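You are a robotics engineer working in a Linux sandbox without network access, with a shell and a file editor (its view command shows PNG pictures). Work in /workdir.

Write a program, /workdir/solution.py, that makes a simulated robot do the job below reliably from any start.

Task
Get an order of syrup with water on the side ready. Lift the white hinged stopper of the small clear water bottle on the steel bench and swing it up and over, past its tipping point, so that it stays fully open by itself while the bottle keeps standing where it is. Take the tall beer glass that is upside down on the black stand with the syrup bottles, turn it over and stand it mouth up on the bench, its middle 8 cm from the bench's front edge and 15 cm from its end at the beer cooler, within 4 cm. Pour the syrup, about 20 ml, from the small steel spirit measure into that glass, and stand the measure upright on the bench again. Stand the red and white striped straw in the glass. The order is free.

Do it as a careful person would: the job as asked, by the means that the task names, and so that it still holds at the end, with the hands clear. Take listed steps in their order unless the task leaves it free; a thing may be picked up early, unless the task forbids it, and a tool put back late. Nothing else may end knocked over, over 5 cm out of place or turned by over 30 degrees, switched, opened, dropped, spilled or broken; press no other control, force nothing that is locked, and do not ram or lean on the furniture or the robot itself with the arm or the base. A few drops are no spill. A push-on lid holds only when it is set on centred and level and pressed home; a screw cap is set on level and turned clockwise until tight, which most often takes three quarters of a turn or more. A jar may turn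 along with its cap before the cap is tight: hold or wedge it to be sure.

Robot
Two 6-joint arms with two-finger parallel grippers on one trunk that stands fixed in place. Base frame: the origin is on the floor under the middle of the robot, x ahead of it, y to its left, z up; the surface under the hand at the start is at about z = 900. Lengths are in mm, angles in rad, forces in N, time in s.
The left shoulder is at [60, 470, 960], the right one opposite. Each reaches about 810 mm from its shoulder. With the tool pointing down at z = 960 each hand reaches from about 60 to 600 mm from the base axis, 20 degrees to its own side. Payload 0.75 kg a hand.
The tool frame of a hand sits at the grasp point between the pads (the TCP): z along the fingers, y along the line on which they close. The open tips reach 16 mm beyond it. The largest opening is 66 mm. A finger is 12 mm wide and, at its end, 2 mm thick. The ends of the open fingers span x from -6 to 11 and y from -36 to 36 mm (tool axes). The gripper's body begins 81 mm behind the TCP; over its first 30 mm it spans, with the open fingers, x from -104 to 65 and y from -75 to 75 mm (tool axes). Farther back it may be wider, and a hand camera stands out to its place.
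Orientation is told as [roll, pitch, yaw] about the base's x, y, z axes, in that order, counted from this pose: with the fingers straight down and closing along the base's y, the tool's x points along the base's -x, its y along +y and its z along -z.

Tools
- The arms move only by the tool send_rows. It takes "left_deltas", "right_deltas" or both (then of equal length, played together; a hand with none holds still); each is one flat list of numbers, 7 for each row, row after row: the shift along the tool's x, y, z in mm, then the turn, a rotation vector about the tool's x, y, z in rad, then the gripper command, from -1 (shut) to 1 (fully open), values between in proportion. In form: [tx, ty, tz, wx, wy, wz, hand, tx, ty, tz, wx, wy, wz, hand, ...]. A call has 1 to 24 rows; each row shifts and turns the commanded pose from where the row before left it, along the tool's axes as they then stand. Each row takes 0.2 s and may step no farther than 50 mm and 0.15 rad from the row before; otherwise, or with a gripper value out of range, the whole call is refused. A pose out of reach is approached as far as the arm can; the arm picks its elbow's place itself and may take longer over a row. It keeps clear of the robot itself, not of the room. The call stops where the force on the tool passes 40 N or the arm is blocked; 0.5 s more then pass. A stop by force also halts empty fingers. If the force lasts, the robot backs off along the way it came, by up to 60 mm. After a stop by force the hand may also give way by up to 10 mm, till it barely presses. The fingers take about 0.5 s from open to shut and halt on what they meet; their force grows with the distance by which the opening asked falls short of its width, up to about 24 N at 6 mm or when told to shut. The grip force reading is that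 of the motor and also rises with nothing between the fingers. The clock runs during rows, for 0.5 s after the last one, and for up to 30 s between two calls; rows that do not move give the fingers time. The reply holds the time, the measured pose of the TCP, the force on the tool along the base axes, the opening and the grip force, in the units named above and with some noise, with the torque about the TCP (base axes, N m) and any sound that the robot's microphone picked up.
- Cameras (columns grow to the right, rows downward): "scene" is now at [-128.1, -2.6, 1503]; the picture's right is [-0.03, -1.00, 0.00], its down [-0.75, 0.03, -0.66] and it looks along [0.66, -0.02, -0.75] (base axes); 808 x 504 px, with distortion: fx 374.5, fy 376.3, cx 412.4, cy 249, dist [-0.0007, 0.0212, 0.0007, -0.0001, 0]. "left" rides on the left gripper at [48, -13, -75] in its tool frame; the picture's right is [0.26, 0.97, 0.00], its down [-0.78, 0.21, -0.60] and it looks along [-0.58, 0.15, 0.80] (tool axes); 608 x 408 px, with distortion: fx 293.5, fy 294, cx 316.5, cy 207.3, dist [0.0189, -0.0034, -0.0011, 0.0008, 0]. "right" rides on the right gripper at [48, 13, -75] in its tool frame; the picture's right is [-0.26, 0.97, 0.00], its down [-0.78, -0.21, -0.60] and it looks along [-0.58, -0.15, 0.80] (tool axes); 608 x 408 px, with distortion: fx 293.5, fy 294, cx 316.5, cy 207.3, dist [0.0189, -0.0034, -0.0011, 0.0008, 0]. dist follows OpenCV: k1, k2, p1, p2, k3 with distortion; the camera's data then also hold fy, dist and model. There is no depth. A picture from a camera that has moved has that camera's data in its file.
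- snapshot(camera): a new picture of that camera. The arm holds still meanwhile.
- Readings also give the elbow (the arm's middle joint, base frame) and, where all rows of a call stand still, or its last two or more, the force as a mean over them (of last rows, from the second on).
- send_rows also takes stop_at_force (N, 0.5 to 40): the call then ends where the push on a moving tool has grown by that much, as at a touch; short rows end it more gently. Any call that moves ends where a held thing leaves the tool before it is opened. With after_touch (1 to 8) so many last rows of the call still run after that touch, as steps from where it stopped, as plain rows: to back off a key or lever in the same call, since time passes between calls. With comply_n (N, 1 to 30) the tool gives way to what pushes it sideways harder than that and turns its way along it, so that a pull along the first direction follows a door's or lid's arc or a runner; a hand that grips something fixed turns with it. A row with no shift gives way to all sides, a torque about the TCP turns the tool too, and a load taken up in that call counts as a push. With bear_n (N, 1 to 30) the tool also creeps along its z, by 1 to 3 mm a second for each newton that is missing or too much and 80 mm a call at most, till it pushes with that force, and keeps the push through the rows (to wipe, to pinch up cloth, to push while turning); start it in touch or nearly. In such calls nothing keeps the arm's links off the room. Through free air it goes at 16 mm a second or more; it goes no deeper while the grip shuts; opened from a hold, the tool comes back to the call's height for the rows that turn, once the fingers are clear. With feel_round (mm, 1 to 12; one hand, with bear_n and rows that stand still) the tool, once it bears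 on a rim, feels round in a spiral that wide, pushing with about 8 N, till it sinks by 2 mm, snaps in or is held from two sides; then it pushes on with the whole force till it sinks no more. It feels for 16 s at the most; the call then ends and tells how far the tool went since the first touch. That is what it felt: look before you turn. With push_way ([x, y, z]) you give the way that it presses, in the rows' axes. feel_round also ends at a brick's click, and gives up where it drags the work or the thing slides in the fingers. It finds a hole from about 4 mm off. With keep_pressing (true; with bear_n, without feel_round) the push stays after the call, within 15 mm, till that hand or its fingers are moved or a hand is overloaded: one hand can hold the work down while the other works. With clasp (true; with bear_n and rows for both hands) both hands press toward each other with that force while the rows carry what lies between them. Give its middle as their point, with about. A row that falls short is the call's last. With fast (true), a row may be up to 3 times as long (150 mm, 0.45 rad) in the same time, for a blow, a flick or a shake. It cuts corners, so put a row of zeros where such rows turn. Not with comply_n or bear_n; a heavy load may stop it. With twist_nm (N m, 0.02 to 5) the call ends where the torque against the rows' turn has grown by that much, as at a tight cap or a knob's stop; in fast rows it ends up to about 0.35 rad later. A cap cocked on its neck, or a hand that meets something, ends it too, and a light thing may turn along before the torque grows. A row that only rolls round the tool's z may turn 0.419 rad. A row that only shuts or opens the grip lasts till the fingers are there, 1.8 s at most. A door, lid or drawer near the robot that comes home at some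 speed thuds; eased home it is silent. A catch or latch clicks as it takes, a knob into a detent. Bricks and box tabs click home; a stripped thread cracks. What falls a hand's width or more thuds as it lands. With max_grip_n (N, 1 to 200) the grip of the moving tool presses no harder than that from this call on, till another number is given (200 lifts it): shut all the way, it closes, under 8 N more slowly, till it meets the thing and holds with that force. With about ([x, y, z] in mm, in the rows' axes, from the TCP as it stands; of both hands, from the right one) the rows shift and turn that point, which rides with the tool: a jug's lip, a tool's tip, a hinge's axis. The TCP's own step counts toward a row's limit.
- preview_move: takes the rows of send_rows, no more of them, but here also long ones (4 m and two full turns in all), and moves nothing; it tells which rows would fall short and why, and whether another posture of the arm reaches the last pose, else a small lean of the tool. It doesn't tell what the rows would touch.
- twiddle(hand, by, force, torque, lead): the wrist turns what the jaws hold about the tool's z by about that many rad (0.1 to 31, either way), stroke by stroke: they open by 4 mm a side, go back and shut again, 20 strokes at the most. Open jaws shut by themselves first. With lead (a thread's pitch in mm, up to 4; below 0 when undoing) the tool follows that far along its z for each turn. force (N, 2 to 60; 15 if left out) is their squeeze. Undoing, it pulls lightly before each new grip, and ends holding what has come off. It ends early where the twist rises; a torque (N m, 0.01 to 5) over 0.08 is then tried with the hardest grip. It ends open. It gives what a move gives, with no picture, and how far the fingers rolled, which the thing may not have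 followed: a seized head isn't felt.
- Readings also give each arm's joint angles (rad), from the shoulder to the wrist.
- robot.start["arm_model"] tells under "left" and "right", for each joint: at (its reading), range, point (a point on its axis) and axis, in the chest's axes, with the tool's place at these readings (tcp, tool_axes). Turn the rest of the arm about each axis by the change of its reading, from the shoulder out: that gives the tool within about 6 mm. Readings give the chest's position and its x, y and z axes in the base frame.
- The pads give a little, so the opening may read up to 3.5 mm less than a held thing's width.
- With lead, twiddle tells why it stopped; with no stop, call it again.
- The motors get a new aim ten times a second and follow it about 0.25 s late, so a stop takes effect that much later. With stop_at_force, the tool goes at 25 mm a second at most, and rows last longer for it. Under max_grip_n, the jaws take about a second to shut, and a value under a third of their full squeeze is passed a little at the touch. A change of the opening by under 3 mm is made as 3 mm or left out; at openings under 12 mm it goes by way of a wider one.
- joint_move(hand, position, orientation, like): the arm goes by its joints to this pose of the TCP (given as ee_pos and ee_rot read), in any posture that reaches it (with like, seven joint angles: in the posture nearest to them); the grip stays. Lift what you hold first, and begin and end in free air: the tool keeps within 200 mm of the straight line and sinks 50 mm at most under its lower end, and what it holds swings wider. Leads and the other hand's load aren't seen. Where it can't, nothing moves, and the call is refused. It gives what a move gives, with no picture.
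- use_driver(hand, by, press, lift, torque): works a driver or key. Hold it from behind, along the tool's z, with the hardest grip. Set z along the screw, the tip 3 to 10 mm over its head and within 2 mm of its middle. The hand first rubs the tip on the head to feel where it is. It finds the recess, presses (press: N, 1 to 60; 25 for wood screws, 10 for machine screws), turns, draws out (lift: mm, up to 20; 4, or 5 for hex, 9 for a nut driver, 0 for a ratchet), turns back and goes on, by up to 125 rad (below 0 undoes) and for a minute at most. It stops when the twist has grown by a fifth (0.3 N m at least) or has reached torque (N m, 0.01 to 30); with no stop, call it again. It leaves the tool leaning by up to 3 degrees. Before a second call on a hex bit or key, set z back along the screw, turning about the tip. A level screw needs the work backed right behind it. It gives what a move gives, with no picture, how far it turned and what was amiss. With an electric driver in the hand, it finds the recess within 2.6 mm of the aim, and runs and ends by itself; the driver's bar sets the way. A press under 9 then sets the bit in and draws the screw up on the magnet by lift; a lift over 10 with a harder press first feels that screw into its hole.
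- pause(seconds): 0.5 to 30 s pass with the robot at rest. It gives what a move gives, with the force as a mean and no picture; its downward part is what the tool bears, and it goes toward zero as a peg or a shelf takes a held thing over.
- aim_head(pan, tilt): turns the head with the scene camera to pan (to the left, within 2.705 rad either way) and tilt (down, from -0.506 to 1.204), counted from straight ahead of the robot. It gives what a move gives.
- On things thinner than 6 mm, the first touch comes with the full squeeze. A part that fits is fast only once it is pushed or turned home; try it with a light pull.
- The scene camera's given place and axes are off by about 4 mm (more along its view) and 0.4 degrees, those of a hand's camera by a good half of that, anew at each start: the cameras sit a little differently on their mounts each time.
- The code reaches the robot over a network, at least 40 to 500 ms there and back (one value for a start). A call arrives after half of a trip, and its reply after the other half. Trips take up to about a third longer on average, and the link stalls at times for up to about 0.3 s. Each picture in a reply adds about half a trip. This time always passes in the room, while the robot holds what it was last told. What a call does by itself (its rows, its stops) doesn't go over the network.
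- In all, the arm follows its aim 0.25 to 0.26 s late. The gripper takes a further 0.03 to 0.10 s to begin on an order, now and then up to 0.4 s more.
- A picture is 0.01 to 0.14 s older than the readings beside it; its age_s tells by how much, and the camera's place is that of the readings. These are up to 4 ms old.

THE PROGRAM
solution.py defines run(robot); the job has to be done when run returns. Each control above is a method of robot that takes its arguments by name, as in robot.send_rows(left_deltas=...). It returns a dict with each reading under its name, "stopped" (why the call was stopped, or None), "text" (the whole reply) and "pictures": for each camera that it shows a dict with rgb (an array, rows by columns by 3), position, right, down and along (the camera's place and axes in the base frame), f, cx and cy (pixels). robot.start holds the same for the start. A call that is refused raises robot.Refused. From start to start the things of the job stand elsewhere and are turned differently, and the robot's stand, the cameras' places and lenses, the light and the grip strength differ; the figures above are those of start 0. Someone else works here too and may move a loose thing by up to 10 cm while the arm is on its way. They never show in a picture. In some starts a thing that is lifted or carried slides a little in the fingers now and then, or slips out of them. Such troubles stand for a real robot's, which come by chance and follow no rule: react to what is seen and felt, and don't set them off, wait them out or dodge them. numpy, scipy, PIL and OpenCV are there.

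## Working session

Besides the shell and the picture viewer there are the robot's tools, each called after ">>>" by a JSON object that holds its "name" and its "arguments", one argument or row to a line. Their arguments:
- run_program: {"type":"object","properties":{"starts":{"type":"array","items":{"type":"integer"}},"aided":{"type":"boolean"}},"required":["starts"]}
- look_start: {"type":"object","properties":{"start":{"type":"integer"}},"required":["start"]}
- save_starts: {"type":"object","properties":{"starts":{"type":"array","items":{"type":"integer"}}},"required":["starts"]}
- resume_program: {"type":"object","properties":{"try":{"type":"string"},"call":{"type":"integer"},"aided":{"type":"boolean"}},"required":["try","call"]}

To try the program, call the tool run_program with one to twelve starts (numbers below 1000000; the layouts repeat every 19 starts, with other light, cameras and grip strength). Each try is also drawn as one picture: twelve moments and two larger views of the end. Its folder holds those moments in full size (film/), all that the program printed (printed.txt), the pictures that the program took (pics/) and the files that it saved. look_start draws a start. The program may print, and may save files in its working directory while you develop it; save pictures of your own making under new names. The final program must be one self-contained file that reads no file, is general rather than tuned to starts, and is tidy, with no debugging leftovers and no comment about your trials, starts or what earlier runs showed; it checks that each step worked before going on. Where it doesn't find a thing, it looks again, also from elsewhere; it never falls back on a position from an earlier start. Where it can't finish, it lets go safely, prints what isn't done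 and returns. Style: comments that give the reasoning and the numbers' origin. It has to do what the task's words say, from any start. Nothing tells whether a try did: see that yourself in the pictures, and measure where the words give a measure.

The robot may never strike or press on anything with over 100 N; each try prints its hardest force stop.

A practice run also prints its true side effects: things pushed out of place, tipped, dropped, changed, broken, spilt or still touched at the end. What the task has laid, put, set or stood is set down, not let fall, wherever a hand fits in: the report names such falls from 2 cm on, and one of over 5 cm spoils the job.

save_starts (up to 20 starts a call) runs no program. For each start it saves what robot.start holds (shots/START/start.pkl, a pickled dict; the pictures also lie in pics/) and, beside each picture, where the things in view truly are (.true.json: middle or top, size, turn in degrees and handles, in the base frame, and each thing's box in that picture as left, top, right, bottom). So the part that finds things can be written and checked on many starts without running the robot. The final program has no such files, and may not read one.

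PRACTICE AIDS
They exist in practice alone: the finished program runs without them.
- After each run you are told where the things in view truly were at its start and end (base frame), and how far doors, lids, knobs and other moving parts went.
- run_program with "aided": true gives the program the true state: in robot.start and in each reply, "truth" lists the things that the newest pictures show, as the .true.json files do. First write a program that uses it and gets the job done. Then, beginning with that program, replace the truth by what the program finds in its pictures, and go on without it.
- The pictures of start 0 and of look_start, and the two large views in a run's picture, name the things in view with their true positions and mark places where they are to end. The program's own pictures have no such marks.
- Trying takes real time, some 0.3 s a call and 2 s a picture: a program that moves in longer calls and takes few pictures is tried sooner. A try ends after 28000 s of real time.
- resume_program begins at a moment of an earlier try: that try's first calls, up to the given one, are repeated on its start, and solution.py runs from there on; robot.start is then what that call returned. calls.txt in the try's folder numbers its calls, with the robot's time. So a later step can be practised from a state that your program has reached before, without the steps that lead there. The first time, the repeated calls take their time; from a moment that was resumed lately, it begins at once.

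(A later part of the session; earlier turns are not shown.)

```bash
cd /workdir/dev; cat parts/d_find.py parts/d_round.py parts/e_room.py parts/e_room_eyes.py
```

```text
# --- Finding things ------------------------------------------------------------------------

def strong_peaks(values):
    return np.flatnonzero((values >= 0.4 * values.max()) & (values == maximum_filter(values, 15)))


def find_corner(scene):
    """The bench's front corner at the cooler, from its two edges as seen from above."""
    grid = level_grid(120, 800, -500, 560, 1.0)
    xs, ys = grid[:, 0, 0], grid[0, :, 1]
    grey = cv2.GaussianBlur(scene.sample(scene.grey, grid), (0, 0), 1.5)
    # Coming from the right, the end is the first long step from light steel to dark. Medians
    # along an edge ignore whatever stands on it or crosses it.
    step = np.median(-np.gradient(grey, axis=1)[(xs > 380) & (xs < 650)], axis=0) * (ys > 50)
    end = strong_peaks(step)[0]
    # The front edge gleams. The drawers' edges below it run the same way, but seem nearer.
    profile = np.median(grey[:, max(0, end - 420):end - 10], axis=1)
    ridge = (2 * profile - np.roll(profile, 6) - np.roll(profile, -6)) * ((xs > 130) & (xs < 520))
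    front = strong_peaks(ridge)[-1]
    if step[end] < 0.02 or ridge[front] < 0.06:
        return None
    return np.array([xs[front], ys[end], TOP])


def edge_field(view, blur):
    """For each pixel, cosine and sine of twice its edge's direction, times the edge's clarity.

    Glass and steel look lighter or darker than what is behind them, so only the direction counts.
    """
    if blur not in view.fields:
        gy, gx = np.gradient(cv2.GaussianBlur(view.grey, (0, 0), 0.8))
        power = gx * gx + gy * gy
        # The median is the picture's grain; an edge of a few times that counts nearly in full.
        power += 4 * np.median(power[view.free > 0]) + 1e-5
        field = cv2.GaussianBlur(np.dstack([gx * gx - gy * gy, 2 * gx * gy]) / power[..., None], (0, 0), blur)
        view.fields[blur] = np.dstack([field * view.free[..., None], view.free]).astype(np.float32)
    return view.fields[blur]


def edge_support(view, points, tangents, blur):
    """How well edges run along the tangents at these points (-1 to 1), and whether they are in view."""
    uv = view.pixels(points)
    du, dv = np.moveaxis(view.pixels(points + tangents) - uv, -1, 0)
    uv = uv.astype(np.float32)
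    cosine, sine, seen = np.moveaxis(cv2.remap(edge_field(view, blur), uv[..., 0], uv[..., 1], cv2.INTER_LINEAR), -1, 0)
    return (cosine * (dv * dv - du * du) - sine * 2 * du * dv) / (du * du + dv * dv + 1e-9), seen


def best_place(score, places):
    """Of places 3 mm apart on a level, the best by score(places, rough), refined to 0.4 mm."""
    rough, found = score(places, True), []
    for _ in range(4):
        best = places[rough.argmax()]
        rough[np.linalg.norm(places - best, axis=1) < 9] = -1
        for cell in (1.5, 0.4):
            near = best + level_grid(-3 * cell, 3.1 * cell, -3 * cell, 3.1 * cell, cell, 0.0).reshape(-1, 3)
            fine = score(near, False)
            best = near[fine.argmax()]
        found.append((best, fine.max()))
    return max(found, key=lambda pair: pair[1])


def climb(score, start, steps):
    """The values near start with the highest score, and that score."""
    simplex = np.vstack([start, start + np.diag(steps)])
    fit = minimize(lambda values: -score(values), start, method="Nelder-Mead",
                   options={"initial_simplex": simplex, "xatol": 0.05, "fatol": 1e-3})
    return fit.x, -fit.fun


class Round:
    """A round thing: its profile and the rings that show on it, both as (height, radius).

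    Fine rings show only from close by. The fingers come with an opening, and take it at the
    height grip, with that point of its axis at seat in tool axes; they then stop within gaps.
    """

    def __init__(self, name, profile, opening, grip, seat, gaps, rings=(), fine_rings=()):
        self.name, self.opening, self.grip, self.seat, self.gaps = name, opening, grip, np.array(seat), gaps
        self.rings, self.fine_rings = rings, fine_rings
        self.heights, self.radii = np.array(profile, float).T
        self.height = self.heights[-1]

    def radius(self, height):
        return np.interp(height, self.heights, self.radii)

    def grasp(self, foot, axis, tool):
        return foot + self.grip * axis - tool @ self.seat, tool

    def outline(self, feet, axis, eye, step, close):
        """Points and tangents of the outline for each of the feet, and which of them can be seen."""
        sight = eye - feet
        rise = sight @ axis
        toward = sight - rise[:, None] * axis
        distance = np.linalg.norm(toward, axis=1)[:, None]
        toward = toward / distance
        aside = cross(axis, toward)

        def outward(angles):
            return np.cos(angles)[..., None] * toward[:, None] + np.sin(angles)[..., None] * aside[:, None]

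        h = np.arange(self.heights[0] + step / 2, self.height, step)
        r, slope = self.radius(h), (self.radius(h + 1) - self.radius(h - 1)) / 2
        cosine = (r + slope * (rise[:, None] - h)) / distance  # where the line of sight grazes the wall
        parts = []
        for side in (-1, 1):
            out = outward(side * np.arccos(np.clip(cosine, -1, 1)))
            parts.append((h[:, None] * axis + r[:, None] * out, axis + slope[:, None] * out, np.abs(cosine) < 0.9))
        for height, radius in self.rings + self.fine_rings * close:
            # From close by, reflections streak the walls lengthwise, so the rings count for more.
            count = int((220 if close else 5 * radius) / step)
            angles = np.linspace(-np.pi, np.pi, count, endpoint=False) + 0 * distance
            out = outward(angles)
            whole = rise > height if height else rise < 0  # from behind, only its near half shows
            whole &= (height, radius) in self.rings
            parts.append((height * axis + radius * out, cross(axis, out), whole[:, None] | (np.abs(angles) < 1.6)))
        points, tangents, shown = (np.concatenate(part, 1) for part in zip(*parts))
        return feet[:, None] + points, tangents, shown

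    def scores(self, views, feet, axis, blur, step=3.0, close=False):
        """The mean edge support of the outline over the views, for each of the feet."""
        total, count = np.zeros(len(feet)), np.zeros(len(feet))
        for view in views:
            for first in range(0, len(feet), 4000):
                some = slice(first, first + 4000)
                points, tangents, shown = self.outline(feet[some], axis, view.place, step, close)
                support, seen = edge_support(view, points, tangents, blur)
                total[some] += (support * shown).sum(1) / shown.sum(1)
                count[some] += (seen * shown).sum(1) / shown.sum(1)
        return total / np.maximum(count, 0.6 * min(len(views), 4))  # a glimpse of a part isn't a sighting

    def find(self, views, feet, axis=UP):
        return best_place(lambda some, rough: self.scores(views, some, axis, *((1.2, 7.0) if rough else (0.7,))), feet)

    def refine(self, view, foot, axis):
        """The foot within 10 of this one, in all three directions, that fits a close picture best.

        A hand's camera sits fast on the hand, so this is true to the fingers in any posture.
        """
        sight = unit(foot + self.height / 2 * axis - view.place)
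        aside = unit(cross(sight, axis))
        frame = np.array([1.5 * sight, aside, cross(sight, aside)])  # depth shows least
        for blur, cell, count in ((2.0, 1.25, 17), (1.0, 0.5, 7)):
            feet = foot + (np.indices((count,) * 3).reshape(3, -1).T - count // 2) * cell @ frame
            scores = self.scores([view], feet, axis, blur, close=True)
            foot = feet[scores.argmax()]
        return foot, scores.max()

    def spot(self, view, foot, axis):
        """The foot in a close picture: near this one, unless a place within 110 fits clearly better."""
        feet = around(foot, 110)
        rough, fits = self.scores([view], feet, axis, 2.5, 5.0, close=True), [self.refine(view, foot, axis)]
        for _ in range(3):
            rough[np.linalg.norm(feet - fits[-1][0], axis=1) < 15] = -1
            fits.append(self.refine(view, feet[rough.argmax()], axis))
        print('      spot', self.name, [(np.round(f - foot).tolist(), round(float(s), 2)) for f, s in fits])  #D
        return max(fits, key=lambda fit: fit[1] + 0.03 * (fit is fits[0]))[0]

    def in_hand(self, view, foot, axis, tool):
        """Its foot and axis near these, from a picture by the hand that holds it.

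        Between flat pads it can shift along the tool's x and z and turn about its y. Some shifts
        and turns together look much alike, so each mm and each degree of change has to earn 0.003.
        """
        def placed(shifts, angle):
            now = turn(np.radians(angle) * tool[:, 1]) @ axis
            return foot + self.grip * (axis - now) + shifts @ tool.T, now

        def merits(shifts, angle, blur):
            return (self.scores([view], *placed(shifts, angle), blur, close=True)
                    - 0.003 * (np.linalg.norm(shifts, axis=1) + abs(angle)))

        grid = np.array([(x, 0, z) for x in range(-20, 21) for z in range(-14, 15, 2)], float)
        rough = [(found.max(), *grid[found.argmax()], angle)
                 for angle in np.arange(-39, 40, 3.0) for found in [merits(grid, angle, 2.0)]]
        fits = [climb(lambda v: merits(v[None, :3], v[3], 1.0)[0] - 0.02 * v[1] ** 2, start[1:], [0.5, 0.5, 1.5, 2])
                for start in sorted(rough)[-5:]]
        best, score = max(fits, key=lambda fit: fit[1])
        print('      in hand', self.name, best, round(score, 2), round(merits(np.zeros((1, 3)), 0, 1.0)[0], 2))  #D
        return placed(best[:3], best[3])

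    def load(self, foot, axis):
        """Points on the thing, as balls, from its foot and axis in tool axes."""
        heights = np.linspace(0, self.height, int(self.height / 20) + 1)
        out = unit(cross(axis, EY))
        return np.array([[*(foot + h * axis + self.radius(h) * (turn(axis * angle) @ out)), 0]
                         for h in heights for angle in np.arange(8) * np.pi / 4])


# Sizes are measured in close pictures. The glass is held where it is slim and straight, near its
# centre of mass, with little to spare on the way in, because the cooler is right beside it. Its
# rings are the foot, the floor and the mouth. The measure is held by its waist. The straw's foot
# is its far end; it is held 20 from the other, and will stand out of the glass by 50.
GLASS_FLOOR = 12.0
GLASS = Round("glass", [(0, 25.3), (15, 24.3), (35, 23.3), (55, 23.7), (73, 25.3), (88, 26.8), (105, 28.4),
                        (120, 29.5), (140, 29), (158, 27.5)], opening=58.0, grip=58.0, seat=(0, 0, 4), gaps=(41, 55),
              rings=((0, 24), (GLASS_FLOOR, 22.6), (158, 27.5)))
MEASURE = Round("measure", [(0, 18.8), (36.5, 8.6), (88, 21.5)], opening=54.0, grip=36.5, seat=(2.5, 0, -1),
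                gaps=(14, 34), rings=((0, 18.8), (88, 21.4)), fine_rings=((36.2, 8.7), (85.2, 20.7)))
STRAW = Round("straw", [(0, 3), (197, 3)], opening=30.0, grip=177.0, seat=(3, 0, 13), gaps=(2, 8))


# --- Keeping clear -------------------------------------------------------------------------

# Space that the arms stay out of, measured in pictures from the bench's front corner at the
# cooler: boxes as (x range, y range, z range), and round things as (x, y, radius, height).
BOXES = {
    "bench": ((0, 720), (-1500, 0), (-900, 0)),
    "stand": ((228, 720), (82, 580), (-900, 0)),
    "hoses": ((-60, 230), (130, 580), (-900, -36)),
    "cooler": ((237, 720), (197, 580), (0, 900)),
    "drip tray": ((82, 255), (220, 490), (20, 78)),
    "taps": ((110, 255), (255, 480), (300, 600)),
    "syrup bottles": ((360, 720), (100, 185), (0, 322)),
    "card reader": ((280, 480), (-150, -55), (0, 62)),
    "back row": ((400, 720), (-1500, -60), (0, 260)),
    "utensils": ((255, 400), (-1500, -480), (0, 35)),
}
POSTS = {
    "syrup bottle": (356, 141, 39, 322),
    "tumbler on the tray": (136, 311, 45, 175),
    "first tumbler": (330, -220, 43, 100),
    "second tumbler": (330, -320, 43, 100),
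    "third tumbler": (330, -420, 43, 100),
}
TRUNK = ((-400, 170), (-700, 700), (0, 840))  # the robot's platform, in the base frame


class Room:
    """Boxes and upright cylinders that the arms keep clear of, as they do of each other."""

    def __init__(self, corner, arms):
        self.arms, self.posts = arms, {}
        self.boxes = {name: np.array(box, float) + corner[:, None] for name, box in BOXES.items()}
        self.boxes["trunk"] = np.array(TRUNK, float)
        for name, (x, y, radius, height) in POSTS.items():
            self.put(name, corner + [x, y, 0], radius, height)

    def put(self, name, place, radius, top, bottom=0.0):
        self.posts[name] = place[:2], radius, TOP + bottom, TOP + top

    def having(self, *post):
        """The room as it would be with a round thing there."""
        room = copy.copy(self)
        room.posts = dict(self.posts)
        room.put(*post)
        return room

    def gaps(self, arm, path, gap, skip=(), **options):
        """Each obstacle's least distance from the arm and its load along a path of joints."""
        balls = np.vstack([arm.balls(joints, gap, **options) for joints in path])
        centres, radii, gaps = balls[:, :3], balls[:, 3], {}
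        skip = (*skip, arm.thing.name) if arm.thing else skip
        for name, box in self.boxes.items():
            if name not in skip:
                gaps[name] = outside(np.maximum(box[:, 0] - centres, centres - box[:, 1]), radii)
        for name, (place, radius, bottom, top) in self.posts.items():
            if name not in skip:
                across = np.linalg.norm(centres[:, :2] - place, axis=1) - radius
                gaps[name] = outside(np.c_[across, np.maximum(bottom - centres[:, 2], centres[:, 2] - top)], radii)
        for other in self.arms.values():
            if other is not arm and "other arm" not in skip:
                hull = other.hull()
                gaps["other arm"] = float(np.min(cdist(centres, hull[:, :3]) - hull[:, 3] - radii[:, None]))
        return gaps

    def clearance(self, *arguments, **options):
        return min(self.gaps(*arguments, **options).values())

    def _is_free(self, arm, start, goal, needs):
        count = int(np.max(np.abs(goal - start) / [0.04, 0.04, 0.05, 0.1, 0.08, 0.15])) + 2
        path = start + (goal - start) * np.linspace(0, 1, count)[:, None]
        return all(gap >= needs[name] for first in range(min(4, count))
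                   for name, gap in self.gaps(arm, path[first::4], arm.gap).items())

    def travel(self, arm, goal):
        """Takes the arm to these joints, by way of one or two other postures if it has to."""
        start, dice, ways = arm.joints, np.random.default_rng(0), [[goal]]
        for spread in np.linspace(0.1, 1.0, 400):
            detour = np.array([0, -0.5, -0.3, 0, 0, 0]) * spread  # back and up is where the room is free
            shares = [[0.5], [0.0], [1.0], [0.0, 1.0], [0.2, 0.8]][dice.integers(5)]
            ways.append([start + (goal - start) * share + detour
                         + spread * dice.normal(0, [0.3, 0.3, 0.4, 0.5, 0.5, 0.4]) for share in shares] + [goal])
        ends = self.gaps(arm, [start, goal], arm.gap)
        # 30 mm covers the arm's trailing at speed; less has to do where the way's ends have less.
        for most in (30.0, 12.0):
            needs = {name: min(most, gap - 0.15 * abs(gap) - 1) for name, gap in ends.items()}
            for way in ways:
                if all(arm.within_limits(joints, 0.02) and abs(joints[0]) < 2 for joints in way) and all(
                        self._is_free(arm, a, b, needs) for a, b in zip([start] + way, way)):
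                    print('      travel', arm.side, len(way), most, 'need %.0f' % min(needs.values()))  #D
                    for joints in way:
                        arm.swing(joints)
                    return
        raise Trouble(f"the {arm.side} arm has no clear way")

    def rate(self, arm, poses, gap, skip=(), near=None, **options):
        """How well the arm passes straight through poses, and its joints on the way.

        The merit is the clearance in mm, up to 30, less something for a nearly straight wrist.
        Without near, both bends of the wrist are tried.
        """
        dense = poses[:1]
        for start, goal in zip(poses, poses[1:]):
            count = int(max(np.linalg.norm(goal[0] - start[0]) / 20, np.linalg.norm(turn_of(goal[1] @ start[1].T)) / 0.2))
            dense += between(start, goal, np.linspace(0, 1, count + 2)[1:])
        best = -np.inf, None
        for first in arm.postures(*poses[0]) if near is None else [near]:
            path = arm.track(dense, first)
            if path:
                bends = np.array(path)[:, 4]
                merit = min(30.0, self.clearance(arm, path, gap, skip, **options))
                merit -= 40 * max(0.0, 0.4 - np.abs(bends).min()) + 2 * (bends[0] < 0)
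                best = max(best, (merit, path), key=lambda pair: pair[0])
        return best


def outside(excess, radii):
    """The least signed distance of balls from a shape, given their excess along its axes."""
    return float(np.min(np.linalg.norm(np.maximum(excess, 0), axis=1) + np.minimum(excess.max(1), 0) - radii))


class Eyes:
    """Takes pictures, places their cameras and marks what the robot itself hides in them."""

    def __init__(self, robot, arms):
        self.robot, self.arms, self.calibration = robot, arms, None

    def take(self, name):
        view = View(name, self.robot.snapshot(camera=name)["pictures"][name])
        if name != "scene":
            # The arm may have crept since its last reading; the picture's own data are newer.
            arm, tool = self.arms[name], view.told_axes @ self.arms[name].mount_axes.T
            view.joints = arm.ideal.solve(view.told_place - tool @ arm.mount_place, tool, arm.reading)
            if view.joints is not None:
                arm.reading = view.joints
            view.joints = arm.reading
        if self.calibration:
            self.calibration.correct(view)
        # To a hand's camera the other arm is mostly behind what it looks at, so it isn't marked.
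        for arm in self.arms.values() if name == "scene" else [self.arms[name]]:
            tcp, tool, joints, _ = arm.chain(arm.joints)
            for side in (-1, 1):
                view.hide(tcp + finger_points(arm.gap, side) @ tool.T)
            if name == "scene":
                view.hide(tcp + HAND_POINTS @ tool.T)
                cube = block_points([(-40, 40)] * 3)  # the links are up to 80 thick
                for a, b in zip([joints[1], joints[2], joints[4]], [joints[2], joints[4], tcp - 140 * tool[:, 2]]):
                    view.hide(np.vstack([a + cube, b + cube]))
        return view
```

```bash
cd /workdir/dev; cat parts/g_stopper.py parts/i_syrup.py parts/j_straw.py parts/d_straw.py
```

```text
# --- The stopper ---------------------------------------------------------------------------

FULLY_OPEN = 125.0  # degrees; there it rests against the neck


def pushing_pose(job, angle, slant):
    """The shut right fingers lie across the back of the dome, which is at this opening angle.

    They come along the hinge from the right, or slanted from the front where the reach is short.
    The TCP is 19 behind the dome's axis (13 for the dome, 6 for the finger) and at its height,
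    and the tips reach 10 past its middle.
    """
    frame, tool = swung(job.swing, angle), aim(yaw_of(job.swing) - 90 - slant, 0, 180)
    return job.hinge + frame @ (51 * UP - 19 * job.swing - 6 * tool[:, 2]), frame @ tool


def holding_pose(job, slant):
    """The left fingers hold the neck 22 under the hinge, clear of the stopper's first 70 degrees."""
    tool = aim(yaw_of(job.swing) + 90 + slant, 5)
    return job.hinge - 22 * UP - 3 * tool[:, 2], tool


def open_stopper(job):
    """The wire's snap takes 5 N, which would tip the bottle, so the left hand holds it till then."""
    left, right, room = job.left, job.right, job.room
    first, shut = job.opening - 25, job.opening < 45
    options = []
    for slant in (0, 10, 20, 30):
        poses = [pushing_pose(job, angle, slant) for angle in np.linspace(first, FULLY_OPEN + 10, 9)]
        merit, path = room.rate(right, [back(poses[0], 70)] + poses + [back(poses[-1], 70)], 0, BOTTLE + ("other arm",))
        if path:  # a nearly straight elbow trails and sags more
            options.append((merit - slant / 5 - 30 * max(0.0, 0.8 - np.min(path, 0)[2]), slant, path[0]))
    slant, pusher = pick_best(options, 0, "push the stopper")
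    if shut:
        options = []
        for hold_slant in (25, 15, 35, 5, 45):
            hold = holding_pose(job, hold_slant)
            merit, path = room.rate(left, [back(hold, 80), hold], FULL_GAP, BOTTLE + ("other arm",))
            options.append((merit - abs(hold_slant - 25) / 5, hold_slant, path))
        hold_slant, path = pick_best(options, 0, "hold the bottle")
        room.travel(left, path[0])
    room.travel(right, pusher)
    job.check_bottle(job.look("scene", "right"))
    if shut:
        left.go(*back(holding_pose(job, hold_slant), 50))
        job.check_bottle(job.look("scene", "right"))
        left.go(*holding_pose(job, hold_slant), speed=40)
        if not 38 < left.set_gap(0, 15, 5) < 52:  # the neck is 45 thick there
            raise Trouble(f"the fingers shut to {left.gap} mm, so not on the bottle's neck")
    right.set_gap(0)
    right.go(*back(pushing_pose(job, first, slant), 40))
    right.line(*pushing_pose(job, first, slant), 40)
    angle = first + 15
    right.line(*pushing_pose(job, angle, slant), 25)
    if shut:
        right.sweep([pushing_pose(job, a, slant) for a in angle + (55 - angle) * ease(24)], learn=0)
        left.release()
        left.line(*back(holding_pose(job, hold_slant), 80), 50)
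        angle = 55
    right.sweep([pushing_pose(job, a, slant) for a in angle + (FULLY_OPEN + 4 - angle) * ease(24)], learn=0)
    clear = pushing_pose(job, FULLY_OPEN - 13, slant)
    right.line(*clear, 25)
    right.line(*back(clear, 80), 60)
    right.release()
    job.opening = FULLY_OPEN


# --- The syrup -----------------------------------------------------------------------------

MEASURE_PITCH = 33.0  # much flatter, and the hand's camera would touch the bench
# Free places for the measure, from the bench's corner. At the last two the hand overhangs an
# edge, so they will do even when the measure has slid and the hand must lie flat.
MEASURE_PLACES = [(185, -85, 0), (150, -60, 0), (215, -70, 0), (60, -50, 0), (170, -42, 0), (40, -60, 0)]


def measure_grasps(room, arm, foot):
    """Ways to take the measure and lift it over the glass, as (merit, tool axes, joints before it)."""
    options, skip = [(0.0, None, None)], ("measure", "bench", "other arm")
    for yaw in range(-120, 61, 10):
        grasp = MEASURE.grasp(foot, UP, aim(yaw, MEASURE_PITCH))
        merit, path = room.rate(arm, [back(grasp, 75), grasp], MEASURE.opening, skip)
        if merit > 0:
            lift = room.rate(arm, [grasp, raised(grasp, 175)], 25, skip, path[-1])[0]
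            options.append((min(merit, lift), grasp[1], path[0]))
    return options


def freedom(job, measure, glass):
    """The clearance with which the hand could take the measure, with it and the glass at these places."""
    room = job.room.having("glass", glass, 32, GLASS.height)
    return max(option[0] for option in measure_grasps(room, job.left, measure))


def measure_places(job):
    return [place for place in job.corner + MEASURE_PLACES if job.off_straw(place) > 45]


def take_measure(job):
    tool, joints = pick_best(measure_grasps(job.room, job.left, job.measure), 3, "take the measure")
    job.room.travel(job.left, joints)
    if np.linalg.norm(MEASURE.spot(job.look("left")[0], job.measure, UP) - job.measure) > MOVED:
        raise Trouble("the measure isn't where it was")
    pick_up(job, job.left, MEASURE, job.measure, UP, tool)


def put_measure(job, places):
    yaw = yaw_of(job.left.pose(job.left.trail[0])[1][:, 2])
    job.measure = put_down(job, job.left, places, [yaw, *range(-100, 21, 20)])
    job.mark()


def make_room(job):
    """Moves the measure if the hand couldn't get at it once the glass stands in its place."""
    goal = job.corner + GLASS_GOAL
    now = freedom(job, job.measure, goal)
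    print('   freedom', now)  #D
    if now < 14:
        places = [place for place in measure_places(job) if freedom(job, place, goal) >= 14]
        if places:
            take_measure(job)
            put_measure(job, places)


def clear_glass(job):
    """Stands the glass aside, where someone has put the measure too close to it."""
    places = [job.corner + [x, y, 0] for x in (50, 110) for y in (-50, -240, -300)]
    places = [place for place in places if job.off_straw(place) > 32 and freedom(job, job.measure, place) >= 6]
    if not places:
        raise Trouble("there is no clear way to take the measure")
    take_from_bench(job)
    put_glass(job, places)


def pouring_poses(job, yaw, side, tilts):
    """The hand's poses at these tilts, for pouring at side degrees from the fingers' direction.

    The lip stays 8 short of the glass's middle, and sinks as soon as the measure's foot and the
    fingers have swung clear of the rim.
    """
    way, upright = heading(yaw + side), level(yaw, job.left.axis)
    lip = job.left.foot + upright.T @ (MEASURE.height * UP + MEASURE.radii[-1] * way)
    poses = []
    for tilt in tilts:
        tool = turn(cross(UP, way) * np.radians(tilt)) @ upright
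        height = GLASS.height + np.interp(tilt, [0, 15, 30, 45, 65], [113, 108, 68, 38, 20])
        poses.append((job.glass + height * UP - 8 * way - tool @ lip, tool))
    return poses


def bring_over_glass(job):
    """Carries the measure upright to where the pouring begins; returns yaw and side for it."""
    arm, now, options = job.left, job.left.pose(), []
    for yaw, side in ((-10, 45), (-30, 45), (-50, 45), (10, 45), (-50, -45), (-70, -45), (-90, -45)):
        poses = pouring_poses(job, yaw, side, range(0, 121, 15))
        lifted = raised(now, max(0.0, poses[0][0][2] - now[0][2]))
        merit, _ = job.room.rate(arm, [now, lifted] + poses, arm.gap, ("bench",), arm.joints, load=NO_LOAD)
        options.append((merit - angle_between(poses[0][1][:, 1], now[1][:, 1]) / 40, yaw, side, lifted, poses[0]))
    yaw, side, lifted, over = pick_best(options, 0, "pour")
    print('   pour', yaw, side)  #D
    arm.line(*lifted, 70)
    arm.go(*over, speed=80, within=2)
    return yaw, side


def pour_syrup(job):
    arm = job.left
    if freedom(job, job.measure, job.glass) < 6:
        return clear_glass(job)
    take_measure(job)
    job.regard(arm)
    for _ in range(5):
        yaw, side = bring_over_glass(job)
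        job.check_glass(job.look("scene", "right"))
        if job.regard(arm):
            continue
        poses = pouring_poses(job, yaw, side, [0, *35 * ease(14)])  # the syrup is still short of the lip there
        arm.sweep(poses)
        if not job.regard(arm):
            break
        arm.sweep(poses[::-1])
    else:
        raise Trouble("the measure keeps sliding in the fingers")
    arm.sweep(pouring_poses(job, yaw, side, 35 + 80 * ease(36)))
    arm.sweep(pouring_poses(job, yaw, side, [115] * 15))  # 3 s for it to drain
    job.poured = True
    arm.sweep(pouring_poses(job, yaw, side, 115 - 115 * ease(30)))
    put_measure(job, [job.measure] + measure_places(job))


# --- The straw -----------------------------------------------------------------------------

STRAW_DEPTH = GLASS.height - GLASS_FLOOR - 5  # it is let go 5 over the glass's floor


def inserting_poses(job, foot, axis, yaw, depths):
    """The hand's poses for the straw's foot at these depths under the rim; foot and axis are in tool axes.

    The straw passes through the middle of the mouth. It enters at a slant, which spares the arm
    60 of its reach, and straightens so that its foot stays within 9 of the glass's axis.
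    """
    poses = []
    for depth in depths:
        slant = min(np.radians(20), np.arctan2(9, depth))
        tool = level(yaw, axis, np.degrees(slant))
        tip = job.glass + (GLASS.height - depth) * UP + max(depth, 0) * np.tan(slant) * heading(yaw)
        poses.append((tip - tool @ foot, tool))
    return poses


def insertion(job, arm, foot, axis):
    """The best heading for putting the straw in, as (merit, yaw, joints over the glass)."""
    options = [(-np.inf, None, None)]
    for yaw in yaw_of(job.glass - arm.model_points[1]) + np.array([-25, -15, -35, 15, 25, 35]):
        poses = inserting_poses(job, foot, axis, yaw, [-35, 0, 25, 60, 100, STRAW_DEPTH])
        merit, path = job.room.rate(arm, poses + [back(poses[-1], 60)], STRAW.opening, ("other arm",), load=NO_LOAD)
        if path:  # a nearly straight elbow trails and sags more
            options.append((merit - 30 * max(0.0, 0.9 - np.min(path, 0)[2]), yaw, path[0]))
    return max(options, key=lambda option: option[0])


def straw_grasp(middle, axis, lean):
    """The pose with the fingertips on the bench, astride the straw near the end that axis points to."""
    return STRAW.grasp(middle - STRAW.height / 2 * axis, axis, aim(yaw_of(-axis), 90 - lean))


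def take_straw(job):
    """Takes it by one end, with whichever hand has the most room for that and for putting it in."""
    (middle, way), options = job.straw, []
    for arm in (job.right, job.left):
        for lean in (0, 15, -15):
            place, tool = straw_grasp(middle, way, lean)
            later = insertion(job, arm, tool.T @ (middle - STRAW.height / 2 * way - place), tool.T @ way)[0]
            for axis in (way, -way):
                grasp = straw_grasp(middle, axis, lean)
                merit, path = job.room.rate(arm, [raised(grasp, 60), grasp], STRAW.opening, ("bench", "other arm"))
                options.append((min(merit, later + 8) - abs(lean) / 5, arm, axis, lean, path))
    arm, axis, lean, path = pick_best(options, 0, "take the straw")
    print('   straw plan', arm.side, axis, lean)  #D
    job.room.travel(arm, path[0])
    seen, way, score = find_lying_straw(job.look("scene", arm.side), job.corner)
    print('   straw again', seen - middle, way, round(score, 2))  #D
    way *= np.sign(way @ axis)
    if score < SIGHTED["straw"] or np.linalg.norm(seen - middle) > MOVED or angle_between(way, axis) > 10:
        raise Trouble("the straw isn't where it was")
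    arm.set_gap(STRAW.opening)
    arm.touch_down(*straw_grasp(seen, way, lean), 12)
    arm.take(STRAW, seen - STRAW.height / 2 * way, way, 8)  # more force would crush the paper
    arm.line(*raised(arm.pose(), 60), 60)
    return arm


def watch_straw(job, arm, watcher):
    """Sees from the side how the straw lies in the fingers; tells whether it has slid."""
    views, before = job.look("scene", watcher.side), arm.foot
    foot, axis, score = find_held_straw(views[1:], *arm.held(), arm.pose()[1])
    print('   watch', foot - arm.held()[0], angle_between(axis, arm.held()[1]), round(score, 2), job.robot.T.get('paper straw'))  #D
    if score >= SIGHTED["straw"]:
        arm.hold(STRAW, foot, axis)
    job.check_glass(views)
    return np.linalg.norm(arm.foot - before) > 10


def stand_straw(job):
    """The holding hand hides the straw from its own camera and the scene's, so the other hand watches."""
    arm = take_straw(job)
    watcher, side = (job.left, -1) if arm is job.right else (job.right, 1)
    yaw, joints = pick_best([insertion(job, arm, arm.foot, arm.axis)], -5, "put the straw in")
    job.room.travel(arm, joints)
    with suppress(Trouble):  # its lookout shows the straw too, only less squarely
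        job.point_camera(watcher, job.glass + 190 * UP, 290, yaw + side * np.array([90, 70, 110, 50]), [(15, 180), (50, 0)])
    for _ in range(5):
        slid = watch_straw(job, arm, watcher)
        arm.go(*inserting_poses(job, arm.foot, arm.axis, yaw, [-20])[0], speed=40, within=2)
        if slid:
            continue
        poses = inserting_poses(job, arm.foot, arm.axis, yaw, -20 + (STRAW_DEPTH + 20) * ease(28))
        arm.sweep(poses)
        watch_straw(job, arm, watcher)
        if np.linalg.norm((arm.held()[0] - job.glass)[:2]) < GLASS.radii[0]:
            break
        arm.sweep(poses[::-1])
    else:
        raise Trouble("the straw doesn't go into the glass")
    arm.release(STRAW.opening)
    arm.line(*back(arm.pose(), 60), 50)
    arm.release()
    job.straw_in = True



def redness(view):
    """Red and blue beyond green, as a share of the picture's brightness. Warm light doesn't count."""
    if "red" not in view.fields:
        rgb, free = cv2.GaussianBlur(view.rgb.astype(np.float32) + 1, (0, 0), 0.6), view.free > 0
        rgb /= np.median(rgb[free] / rgb[free][:, 1:2], axis=0)  # the colour cast
        view.fields["red"] = rgb @ np.float32([1, -2, 1]) / np.percentile(rgb[free][:, 1], 70).astype(np.float32)
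    return view.fields["red"]


def pinkness(ridge, red):
    """From 0 to 1. The stripes blur to a ridge of 0.1 to 0.3; what is plain red has 0.8 and more."""
    return np.clip(np.tanh(ridge / 0.1), 0, 1) * np.clip(4 - 5 * red, 0, 1)


def straw_scores(views, middles, ways):
    """How much of each of these straight straws shows as a thin pink line (0 to 1)."""
    points = middles[:, None] + np.arange(-97.5, 98, 3)[:, None] * ways[:, None]
    total = count = 0
    for view in views:
        aside = unit(cross(middles - view.place, ways))[:, None]
        # Three steps along are one stripe; three steps across are the straw's width.
        red = [uniform_filter1d(view.sample(redness(view), points + k * aside), 3) for k in (-8, -2, 0, 2, 8)]
        seen, middle = view.sample(view.free, points), sum(red[1:4]) / 3
        total += (pinkness(middle - np.maximum(red[0], red[4]), middle) * seen).mean(1)
        count += 0.3 + 0.7 * seen.mean(1)  # what is hidden counts a little against a guess
    return total / count


def fit_straw(views, place, starts, steps):
    """Refines the best of the starts; place turns a list of such values into middles and ways."""
    starts = np.array(starts, float)
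    first = starts[straw_scores(views, *place(starts)).argmax()]
    best, score = climb(lambda values: straw_scores(views, *place(values[None]))[0], first, steps)
    middles, ways = place(best[None])
    return middles[0], ways[0], score


def find_lying_straw(views, corner):
    """The middle and direction of the straw on the bench (it may overhang), and the match's score."""
    grid = level_grid(corner[0] - 100, corner[0] + 390, corner[1] - 900, corner[1] + 40, 2.0, TOP + STRAW.radii[0])
    pink = 0
    for view in views:
        red = cv2.GaussianBlur(view.sample(redness(view), grid), (0, 0), 1.0)
        pink += pinkness(red - cv2.morphologyEx(red, cv2.MORPH_OPEN, np.ones((9, 9))), red) * view.sample(view.free, grid)
    starts = []
    for yaw in np.arange(0, 180, 1.5):
        reach = np.rint(49 * heading(yaw)[1::-1]).astype(int)
        line = cv2.line(np.zeros((99, 99), np.float32), (49 - reach).tolist(), (49 + reach).tolist(), 1.0)
        match = cv2.filter2D(pink, -1, line, borderType=cv2.BORDER_CONSTANT)[50:-50, 50:-50]
        starts.append([*grid[50:-50, 50:-50][np.unravel_index(match.argmax(), match.shape)][:2], yaw])

    def place(values):
        middles = np.clip(values[:, :2], [corner[0], -np.inf], [np.inf, corner[1]])  # or it would have fallen
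        return np.c_[middles, np.full(len(values), TOP + STRAW.radii[0])], np.array([heading(y) for y in values[:, 2]])

    return fit_straw(views, place, starts, [3, 3, 1])


def find_standing_straw(views, glass):
    """The middle and direction of a straw that stands in the glass, and the match's score."""
    def place(values):  # where it meets the floor and where it passes the mouth
        feet, tops = (v / np.maximum(1, np.linalg.norm(v, axis=1, keepdims=True) / reach)
                      for v, reach in ((values[:, :2], 21), (values[:, 2:], 26)))
        ways = unit(np.c_[tops - feet, np.full(len(values), GLASS.height - GLASS_FLOOR)])
        return glass + np.c_[feet, np.full(len(values), GLASS_FLOOR)] + STRAW.height / 2 * ways, ways

    feet = [(0, 0)] + [radius * heading(yaw)[:2] for radius in (10, 19) for yaw in range(0, 360, 30)]
    return fit_straw(views, place, [(*foot, *23 * heading(yaw)[:2]) for foot in feet for yaw in range(0, 360, 10)], [3] * 4)


def find_held_straw(views, foot, axis, tool):
    """The foot and axis near these of a straw between the pads, and the match's score."""
    def place(values):  # its slide along and across itself, and its turn about the tool's y
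        axes = np.array([turn(np.radians(angle) * tool[:, 1]) @ axis for angle in values[:, 2]])
        grips = foot + STRAW.grip * axis + values[:, :1] * axes + values[:, 1:2] * cross(tool[:, 1], axes)
        return grips - (STRAW.grip - STRAW.height / 2) * axes, axes

    starts = [(along, across, angle) for along in (-15, 0, 15) for across in range(-12, 13, 3) for angle in range(-45, 46)]
    middle, axis, score = fit_straw(views, place, starts, [5, 2, 1])
    return middle - STRAW.height / 2 * axis, axis, score


def syrup_shade(view, glass):
    """How much darker the bottom of the glass is than the bench around it, on a log scale."""
    ring = np.array([heading(yaw) for yaw in range(0, 360, 10)])
    pool = glass + (GLASS_FLOOR + 8) * UP + np.arange(3, 16, 3)[:, None, None] * ring
    return np.median(view.sample(view.grey, glass + 40 * ring[None])) - np.median(view.sample(view.grey, pool))
```

```bash
cd /workdir/dev; grep -v -e match -e travel -e "see " ../runs/019_start0/printed.txt | cut -c1-220; cat h3.py h17.py; cat logger.py
```

```text
map [254. 235. 900.] [ 438.   -70.7 1109. ] 0.74 [-1.   -0.07  0.  ] [489.   21.5 900. ] [ 528.7  394.6 1058. ]
map [262. 236. 900.] [ 450.9  -72.4 1109. ] 0.49 [-1.   -0.07  0.  ] [502.3  20.6 900. ] [ 542.   399.4 1058. ]
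   state 0.0 [ 451.6  -72.7 1109. ] [-1.   -0.07  0.  ] [501.5  21.  900. ] [ 542.   399.4 1058. ] False (array([313.82, -33.23, 903.  ]), array([-0.85,  0.53,  0.  ])) False False set()
saved at call 36
STEP open_stopper 110.2
   plan push the stopper merit 30.0
   plan hold the bottle merit 28.0
   hinge [-2.3  0.8  0. ] 0.74
   hinge [0.  0.4 0. ] 0.71
   state 124.0 [ 449.3  -71.5 1109. ] [-1.   -0.07  0.  ] [501.9  21.  900. ] [ 542.   399.4 1058. ] False (array([313.93, -33.11, 903.  ]), array([-0.85,  0.53,  0.  ])) False False set()
saved at call 67
STEP stand_glass 191.0
   freedom 0.0
   plan take the measure merit 10.4
      spot measure [([-1.0, -0.0, 1.0], 0.49), ([-13.0, -25.0, 2.0], 0.39), ([-18.0, 28.0, 1.0], 0.29), ([-23.0, -18.0, 3.0], 0.31)]
      spot measure [([-1.0, -0.0, 1.0], 0.51), ([-26.0, -16.0, 1.0], 0.27), ([60.0, 96.0, 9.0], 0.26), ([60.0, 96.0, 9.0], 0.26)]
   took measure 22.5 [ 0.04 -1.12  1.69]
      in hand measure [-1.71  0.42  2.31  3.47] 0.31 0.06
   plan stand the measure on the bench merit 10.4
   stand at [185. -85.   0.] -20
      in hand measure [ 2.88 -0.02 -0.32  1.57] 0.27 0.03
   touch 0.0 2.74 [-0.31 -0.29  2.74] [1.6, -1.1, 5.4]
   touch 4.0 5.88 [ 0.77 -0.28  1.88] [0.9, 0.4, 8.7]
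      in hand measure [ 0.16  0.11 -0.26  2.  ] 0.33 0.22
   down False [-1.13  2.38  0.77] 2.069468865395977
   first look [-1.9 -3.8  0. ] 0.58
   plan take the glass merit 6.9
   glass yaw 50.0
      spot glass [([1.0, 3.0, -0.0], 0.7), ([1.0, 3.0, -0.0], 0.7), ([1.0, 3.0, -0.0], 0.7), ([1.0, 3.0, -0.0], 0.7)]
   took glass 48.3 [-1.28 -1.66 -0.45]
      in hand glass [ 17.13  -0.43   7.81 -14.46] 0.38 0.09
   plan stand the glass on the bench merit -inf
Breaking off stand_glass: there is no clear way to stand the glass on the bench.
   touch 0.0 4.86 [-0.95  0.63  4.86] [2.7, 0.7, 32.7]
   state 124.0 [ 449.3  -71.5 1109. ] [-1.   -0.07  0.  ] [446. 153. 900.] [ 540.1  395.6 1058. ] False (array([314.16, -33.25, 903.  ]), array([-0.85,  0.53,  0.  ])) False False {'glass'}
   plan look at [392. 106. 960.] merit 29.5
   state 124.0 [ 449.3  -71.5 1109. ] [-1.   -0.07  0.  ] [445.6 153.  900. ] [ 540.1  395.6 1058. ] False (array([314.18, -33.13, 903.  ]), array([-0.85,  0.53,  0.  ])) False False {'glass'}
   plan look at [ 372. -164.  940.] merit 29.5
   state 124.0 [ 449.3  -70.  1109. ] [-1.   -0.07  0.  ] [445.6 153.  900. ] [ 540.1  395.6 1058. ] False (array([313.36, -33.16, 903.  ]), array([-0.85,  0.53,  0.  ])) False False {'glass'}
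   plan look at [482.  16. 960.] merit 26.4
   state 124.0 [ 449.3  -70.  1109. ] [-1.   -0.07  0.  ] [445.6 153.  900. ] [ 540.1  395.6 1058. ] False (array([313.62, -34.11, 903.  ]), array([-0.85,  0.52,  0.  ])) False False {'glass'}
saved at call 155
STEP stand_glass 421.8
   freedom 30.0
   first look [-6.3  0.1  0. ] 0.58
   plan take the glass merit 7.0
   glass yaw 50.0
      spot glass [([1.0, 4.0, 0.0], 0.67), ([-0.0, 1.0, -2.0], 0.65), ([-0.0, 1.0, -2.0], 0.65), ([-0.0, 1.0, -2.0], 0.65)]
   took glass 47.9 [-0.11 -0.43  0.56]
      in hand glass [-5.37  0.7  14.35 25.31] 0.09 -0.05
   plan stand the glass on the bench merit 29.5
   stand at [  80. -150.    0.] 15
      in hand glass [11.53 -0.44 -8.91 33.06] 0.15 0.0
   plan stand the glass on the bench merit 29.6
   stand at [  80. -150.    0.] 15
      in hand glass [-0.1  -0.47 -0.15  0.15] 0.29 0.28
   touch 0.0 -1.0 [-0.16  0.47 -1.  ] [3.1, -4.5, 4.7]
   touch 4.0 -0.84 [-0.1   0.   -4.84] [1.6, -3.9, 4.5]
   touch 8.0 0.75 [-0.22 -0.77 -7.25] [0.8, -4.9, 5.0]
   touch 12.0 -0.12 [  1.79   1.31 -12.12] [1.7, -3.4, 5.3]
   touch 16.0 -0.7 [  0.44  -0.11 -16.7 ] [1.5, -2.6, 4.4]
   touch 20.0 -1.23 [ -0.76   0.54 -21.23] [1.3, -4.2, 4.3]
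Breaking off stand_glass: the left hand felt no bench under it.
   touch 0.0 2.02 [-0.58  0.43  2.02] [-1.3, -1.4, 5.9]
   touch 4.0 3.06 [-1.14  0.84 -0.94] [-5.1, 0.0, 8.2]
   touch 8.0 4.6 [-0.76  0.58 -3.4 ] [-6.3, -2.3, 9.2]
   state 124.0 [ 450.8  -70.  1109. ] [-1.   -0.07  0.  ] [446.  153.4 900. ] [ 533.8  395.7 1058. ] False (array([314.59, -33.14, 903.  ]), array([-0.85,  0.53,  0.  ])) False False {'glass'}
   plan look at [392. 106. 960.] merit 29.5
   state 124.0 [ 450.8  -70.  1109. ] [-1.   -0.07  0.  ] [446.4 152.6 900. ] [ 533.8  395.7 1058. ] False (array([314.02, -33.11, 903.  ]), array([-0.85,  0.53,  0.  ])) False False {'glass'}
   plan look at [ 372. -164.  940.] merit 29.5
   state 124.0 [ 449.3  -70.  1109. ] [-1.   -0.07  0.  ] [446.4 152.6 900. ] [ 533.8  395.7 1058. ] False (array([314.21, -33.44, 903.  ]), array([-0.85,  0.53,  0.  ])) False False {'glass'}
   plan look at [482.  16. 960.] merit 26.4
   state 124.0 [ 449.3  -71.5 1109. ] [-1.   -0.07  0.  ] [446.4 152.6 900. ] [ 533.8  395.7 1058. ] False (array([313.51, -33.95, 903.  ]), array([-0.85,  0.52,  0.  ])) False False {'glass'}
saved at call 248
STEP stand_glass 638.3
   freedom 30.0
   first look [124.5  33.3   0. ] 0.39
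   plan take the glass merit -38.5
Breaking off stand_glass: there is no clear way to take the glass.
   state 124.0 [ 450.8  -70.  1109. ] [-1.   -0.07  0.  ] [446.4 153.  900. ] [ 658.3  429.  1058. ] False (array([313.97, -33.22, 903.  ]), array([-0.85,  0.52,  0.  ])) False False {'glass'}
   plan look at [392. 106. 960.] merit 29.5
   state 124.0 [ 450.8  -70.  1109. ] [-1.   -0.07  0.  ] [446. 153. 900.] [ 658.3  429.  1058. ] False (array([314.12, -33.29, 903.  ]), array([-0.85,  0.53,  0.  ])) False False {'glass'}
   plan look at [ 372. -164.  940.] merit 29.5
   state 124.0 [ 449.3  -70.  1109. ] [-1.   -0.07  0.  ] [446. 153. 900.] [ 658.3  429.  1058. ] False (array([313.89, -33.2 , 903.  ]), array([-0.85,  0.52,  0.  ])) False False {'glass'}
   plan look at [482.  16. 960.] merit 26.4
   state 124.0 [ 449.3  -71.5 1109. ] [-1.   -0.07  0.  ] [446. 153. 900.] [ 658.3  429.  1058. ] False (array([313.32, -34.02, 903.  ]), array([-0.85,  0.52,  0.  ])) False False {'glass'}
saved at call 271
STEP stand_glass 710.9
   freedom 30.0
   first look [2.6 2.7 0. ] 0.39
   plan take the glass merit -37.6
Breaking off stand_glass: there is no clear way to take the glass.
   state 124.0 [ 449.3  -71.5 1109. ] [-1.   -0.07  0.  ] [446. 153. 900.] [ 660.9  431.7 1058. ] False (array([314.53, -33.09, 903.  ]), array([-0.85,  0.53,  0.  ])) False False {'glass'}
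   plan look at [392. 106. 960.] merit 29.5
   state 124.0 [ 449.3  -71.5 1109. ] [-1.   -0.07  0.  ] [446. 153. 900.] [ 660.9  431.7 1058. ] False (array([313.8 , -33.01, 903.  ]), array([-0.85,  0.53,  0.  ])) False False {'glass'}
   plan look at [ 372. -164.  940.] merit 29.5
   state 124.0 [ 449.3  -70.  1109. ] [-1.   -0.07  0.  ] [446. 153. 900.] [ 660.9  431.7 1058. ] False (array([313.64, -32.95, 903.  ]), array([-0.85,  0.53,  0.  ])) False False {'glass'}
   plan look at [482.  16. 960.] merit 26.4
   state 124.0 [ 449.3  -70.  1109. ] [-1.   -0.07  0.  ] [446. 153. 900.] [ 660.9  431.7 1058. ] False (array([314.08, -34.15, 903.  ]), array([-0.86,  0.52,  0.  ])) False False {'glass'}
saved at call 294
STEP stand_glass 782.3
   freedom 30.0
   first look [ 0.4 -0.4  0. ] 0.39
   plan take the glass merit -38.0
Breaking off stand_glass: there is no clear way to take the glass.
   state 124.0 [ 449.3  -70.  1109. ] [-1.   -0.07  0.  ] [446.4 153.  900. ] [ 661.3  431.3 1058. ] False (array([314.3, -33.2, 903. ]), array([-0.85,  0.53,  0.  ])) False False {'glass'}
   plan look at [392. 106. 960.] merit 29.5
   state 124.0 [ 449.3  -70.  1109. ] [-1.   -0.07  0.  ] [445.6 153.  900. ] [ 661.3  431.3 1058. ] False (array([314.07, -32.97, 903.  ]), array([-0.85,  0.53,  0.  ])) False False {'glass'}
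   plan look at [ 372. -164.  940.] merit 29.5
   state 124.0 [ 449.3  -70.  1109. ] [-1.   -0.07  0.  ] [445.6 153.  900. ] [ 661.3  431.3 1058. ] False (array([313.87, -33.33, 903.  ]), array([-0.85,  0.53,  0.  ])) False False {'glass'}
   plan look at [482.  16. 960.] merit 26.4
   state 124.0 [ 449.3  -71.5 1109. ] [-1.   -0.07  0.  ] [445.6 153.  900. ] [ 661.3  431.3 1058. ] False (array([313.28, -33.76, 903.  ]), array([-0.85,  0.52,  0.  ])) False False {'glass'}
saved at call 317
Not done: the glass stands mouth up in its place; the syrup is in the glass; the straw stands in the glass.
from ov import *
np.set_printoptions(precision=2,suppress=True,linewidth=200)
run,a,b,name=sys.argv[1],int(sys.argv[2]),int(sys.argv[3]),sys.argv[4]
R=replay(run)
arm=R.arms[sys.argv[5] if len(sys.argv)>5 else 'left']; s=arm.side
n=0
for e in R.L[1:]:
    n+=1
    r=e['r']
    if 'left_joint angles' in r: arm.read(r)
    if a<=n<=b:
        p,t=arm.pose()
        if 'left_joint angles' in r:
            print(n,r['time_s'],e['name'],len(e['kw'].get(s+'_deltas',[]))//7,p,'yaw %.1f down %.1f roll %.1f'%(np.degrees(np.arctan2(t[1,2],t[0,2])),-np.degrees(np.arcsin(t[2,2])),np.degrees(np.arcsin(t[2,1]))),r[s+'_finger_gap'],r[s+'_grasp_force'],r[s+'_force'],r['stopped'])
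        else: print(n,e['name'],e['kw'],[ (x['centre'],x.get('tilt'),'in tool',t.T@(x['centre']-p)) for x in r.get('truth',[]) if x['name']==name])
from h16 import *
D=held_data(); rng=np.random.default_rng(0); prior={}
for v in D:
    for th,nm,h in ((MEASURE,'spirit measure',44),(GLASS,'tall beer glass',79)):
        t=v.truth.get(nm)
        if not t: continue
        c=v.tool.T@(np.array(t['centre'],float)-v.tcp)
        if th.gaps[0]<v.gap<th.gaps[1] and np.linalg.norm(c)<35 and v.tag in('glass','syrup','resumed'):
            if th is MEASURE: ax=aim(0,36).T@UP; f=-38*ax
            else: ax=aim(0,-4).T@-UP; f=-58*ax
            t0=time.time(); F,A=th.in_hand(v,v.tcp+v.tool@f,v.tool@ax,v.tool)
            print(v.run,v.file,v.gap,'tilt %.1f true'%angle_between(A,UP),t['tilt'],'centre err',F+h*A-t['centre'],'%.1fs'%(time.time()-t0),flush=True)
        ax=UP if t['tilt']<90 else -UP; foot=np.array(t['centre'],float)-h*ax
        loc=v.tool.T@(foot+th.grip*ax-v.tcp)
        if len(sys.argv)>1 and v.gap>50 and 35<loc[2]<100 and np.hypot(*loc[:2])<20 and t['tilt'] in (0,1,179,180) and (th is MEASURE or ax[2]<0):
            f,s=th.refine(v,foot,ax); f,s=th.refine(v,f,ax); t0=time.time()
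            print(v.run,v.file,th.name,'dist %.0f'%loc[2],[round(np.linalg.norm(th.spot(v,f+d*heading(rng.uniform(0,360)),ax)-f),1) for d in (3,20,40,90)],'%.1fs'%((time.time()-t0)/4),flush=True)
# ---- development only: logs every call, saves and loads states ----
import pickle as _pk, time, sys
np.set_printoptions(precision=2, suppress=True, linewidth=200)
class _Log:
    def __init__(s, robot, calls=0):
        s._r = robot; s.Refused = robot.Refused; s.start = robot.start; s.tag = ''; s.calls = calls; s.T = {}; s.last = None
        s._add('start', {}, robot.start)
    def _add(s, name, kw, r):
        e = dict(name=name, kw=kw, tag=s.tag, r={k: v for k, v in r.items() if k != 'text' or name in ('preview_move',) or r.get('stopped')})
        if 'pictures' in r:
            e['r']['pictures'] = {c: {k: v for k, v in p.items() if k != 'rgb'} for c, p in r['pictures'].items()}
        for t in r.get('truth', []): s.T[t['name']] = t
        if 'left_force' in r: s.last = r
        with open('log.pkl', 'ab') as f: _pk.dump(e, f)
    def __getattr__(s, name):
        def call(**kw):
            r = getattr(s._r, name)(**kw); s.calls += 1; s._add(name, kw, r); return r
        return call
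class _P(_pk.Pickler):
    def persistent_id(s, o):
        if isinstance(o, type) and globals().get(o.__name__) is o and o.__module__ == __name__: return o.__name__
        if isinstance(o, _Log): return 'robot'
def _save(job):
    with open('state_%d.pkl' % job.robot.calls, 'wb') as f: _P(f).dump((job, job.robot.T))
    print('saved at call', job.robot.calls)
def _load(robot, path):
    class U(_pk.Unpickler):
        def persistent_load(s, name): return robot if name == 'robot' else globals()[name]
    job, T = U(open(path, 'rb')).load(); robot.T = {**T, **robot.T}
    return job
def _resume(robot, calls, path):
    robot = _Log(robot, calls); job = _load(robot, '/workdir/runs/' + path); robot.tag = 'resumed'
    r = robot.pause(seconds=0.5)
    for arm in job.arms.values():
        arm.read(r); arm.command = arm._command_for(arm.joints)
    return job
```

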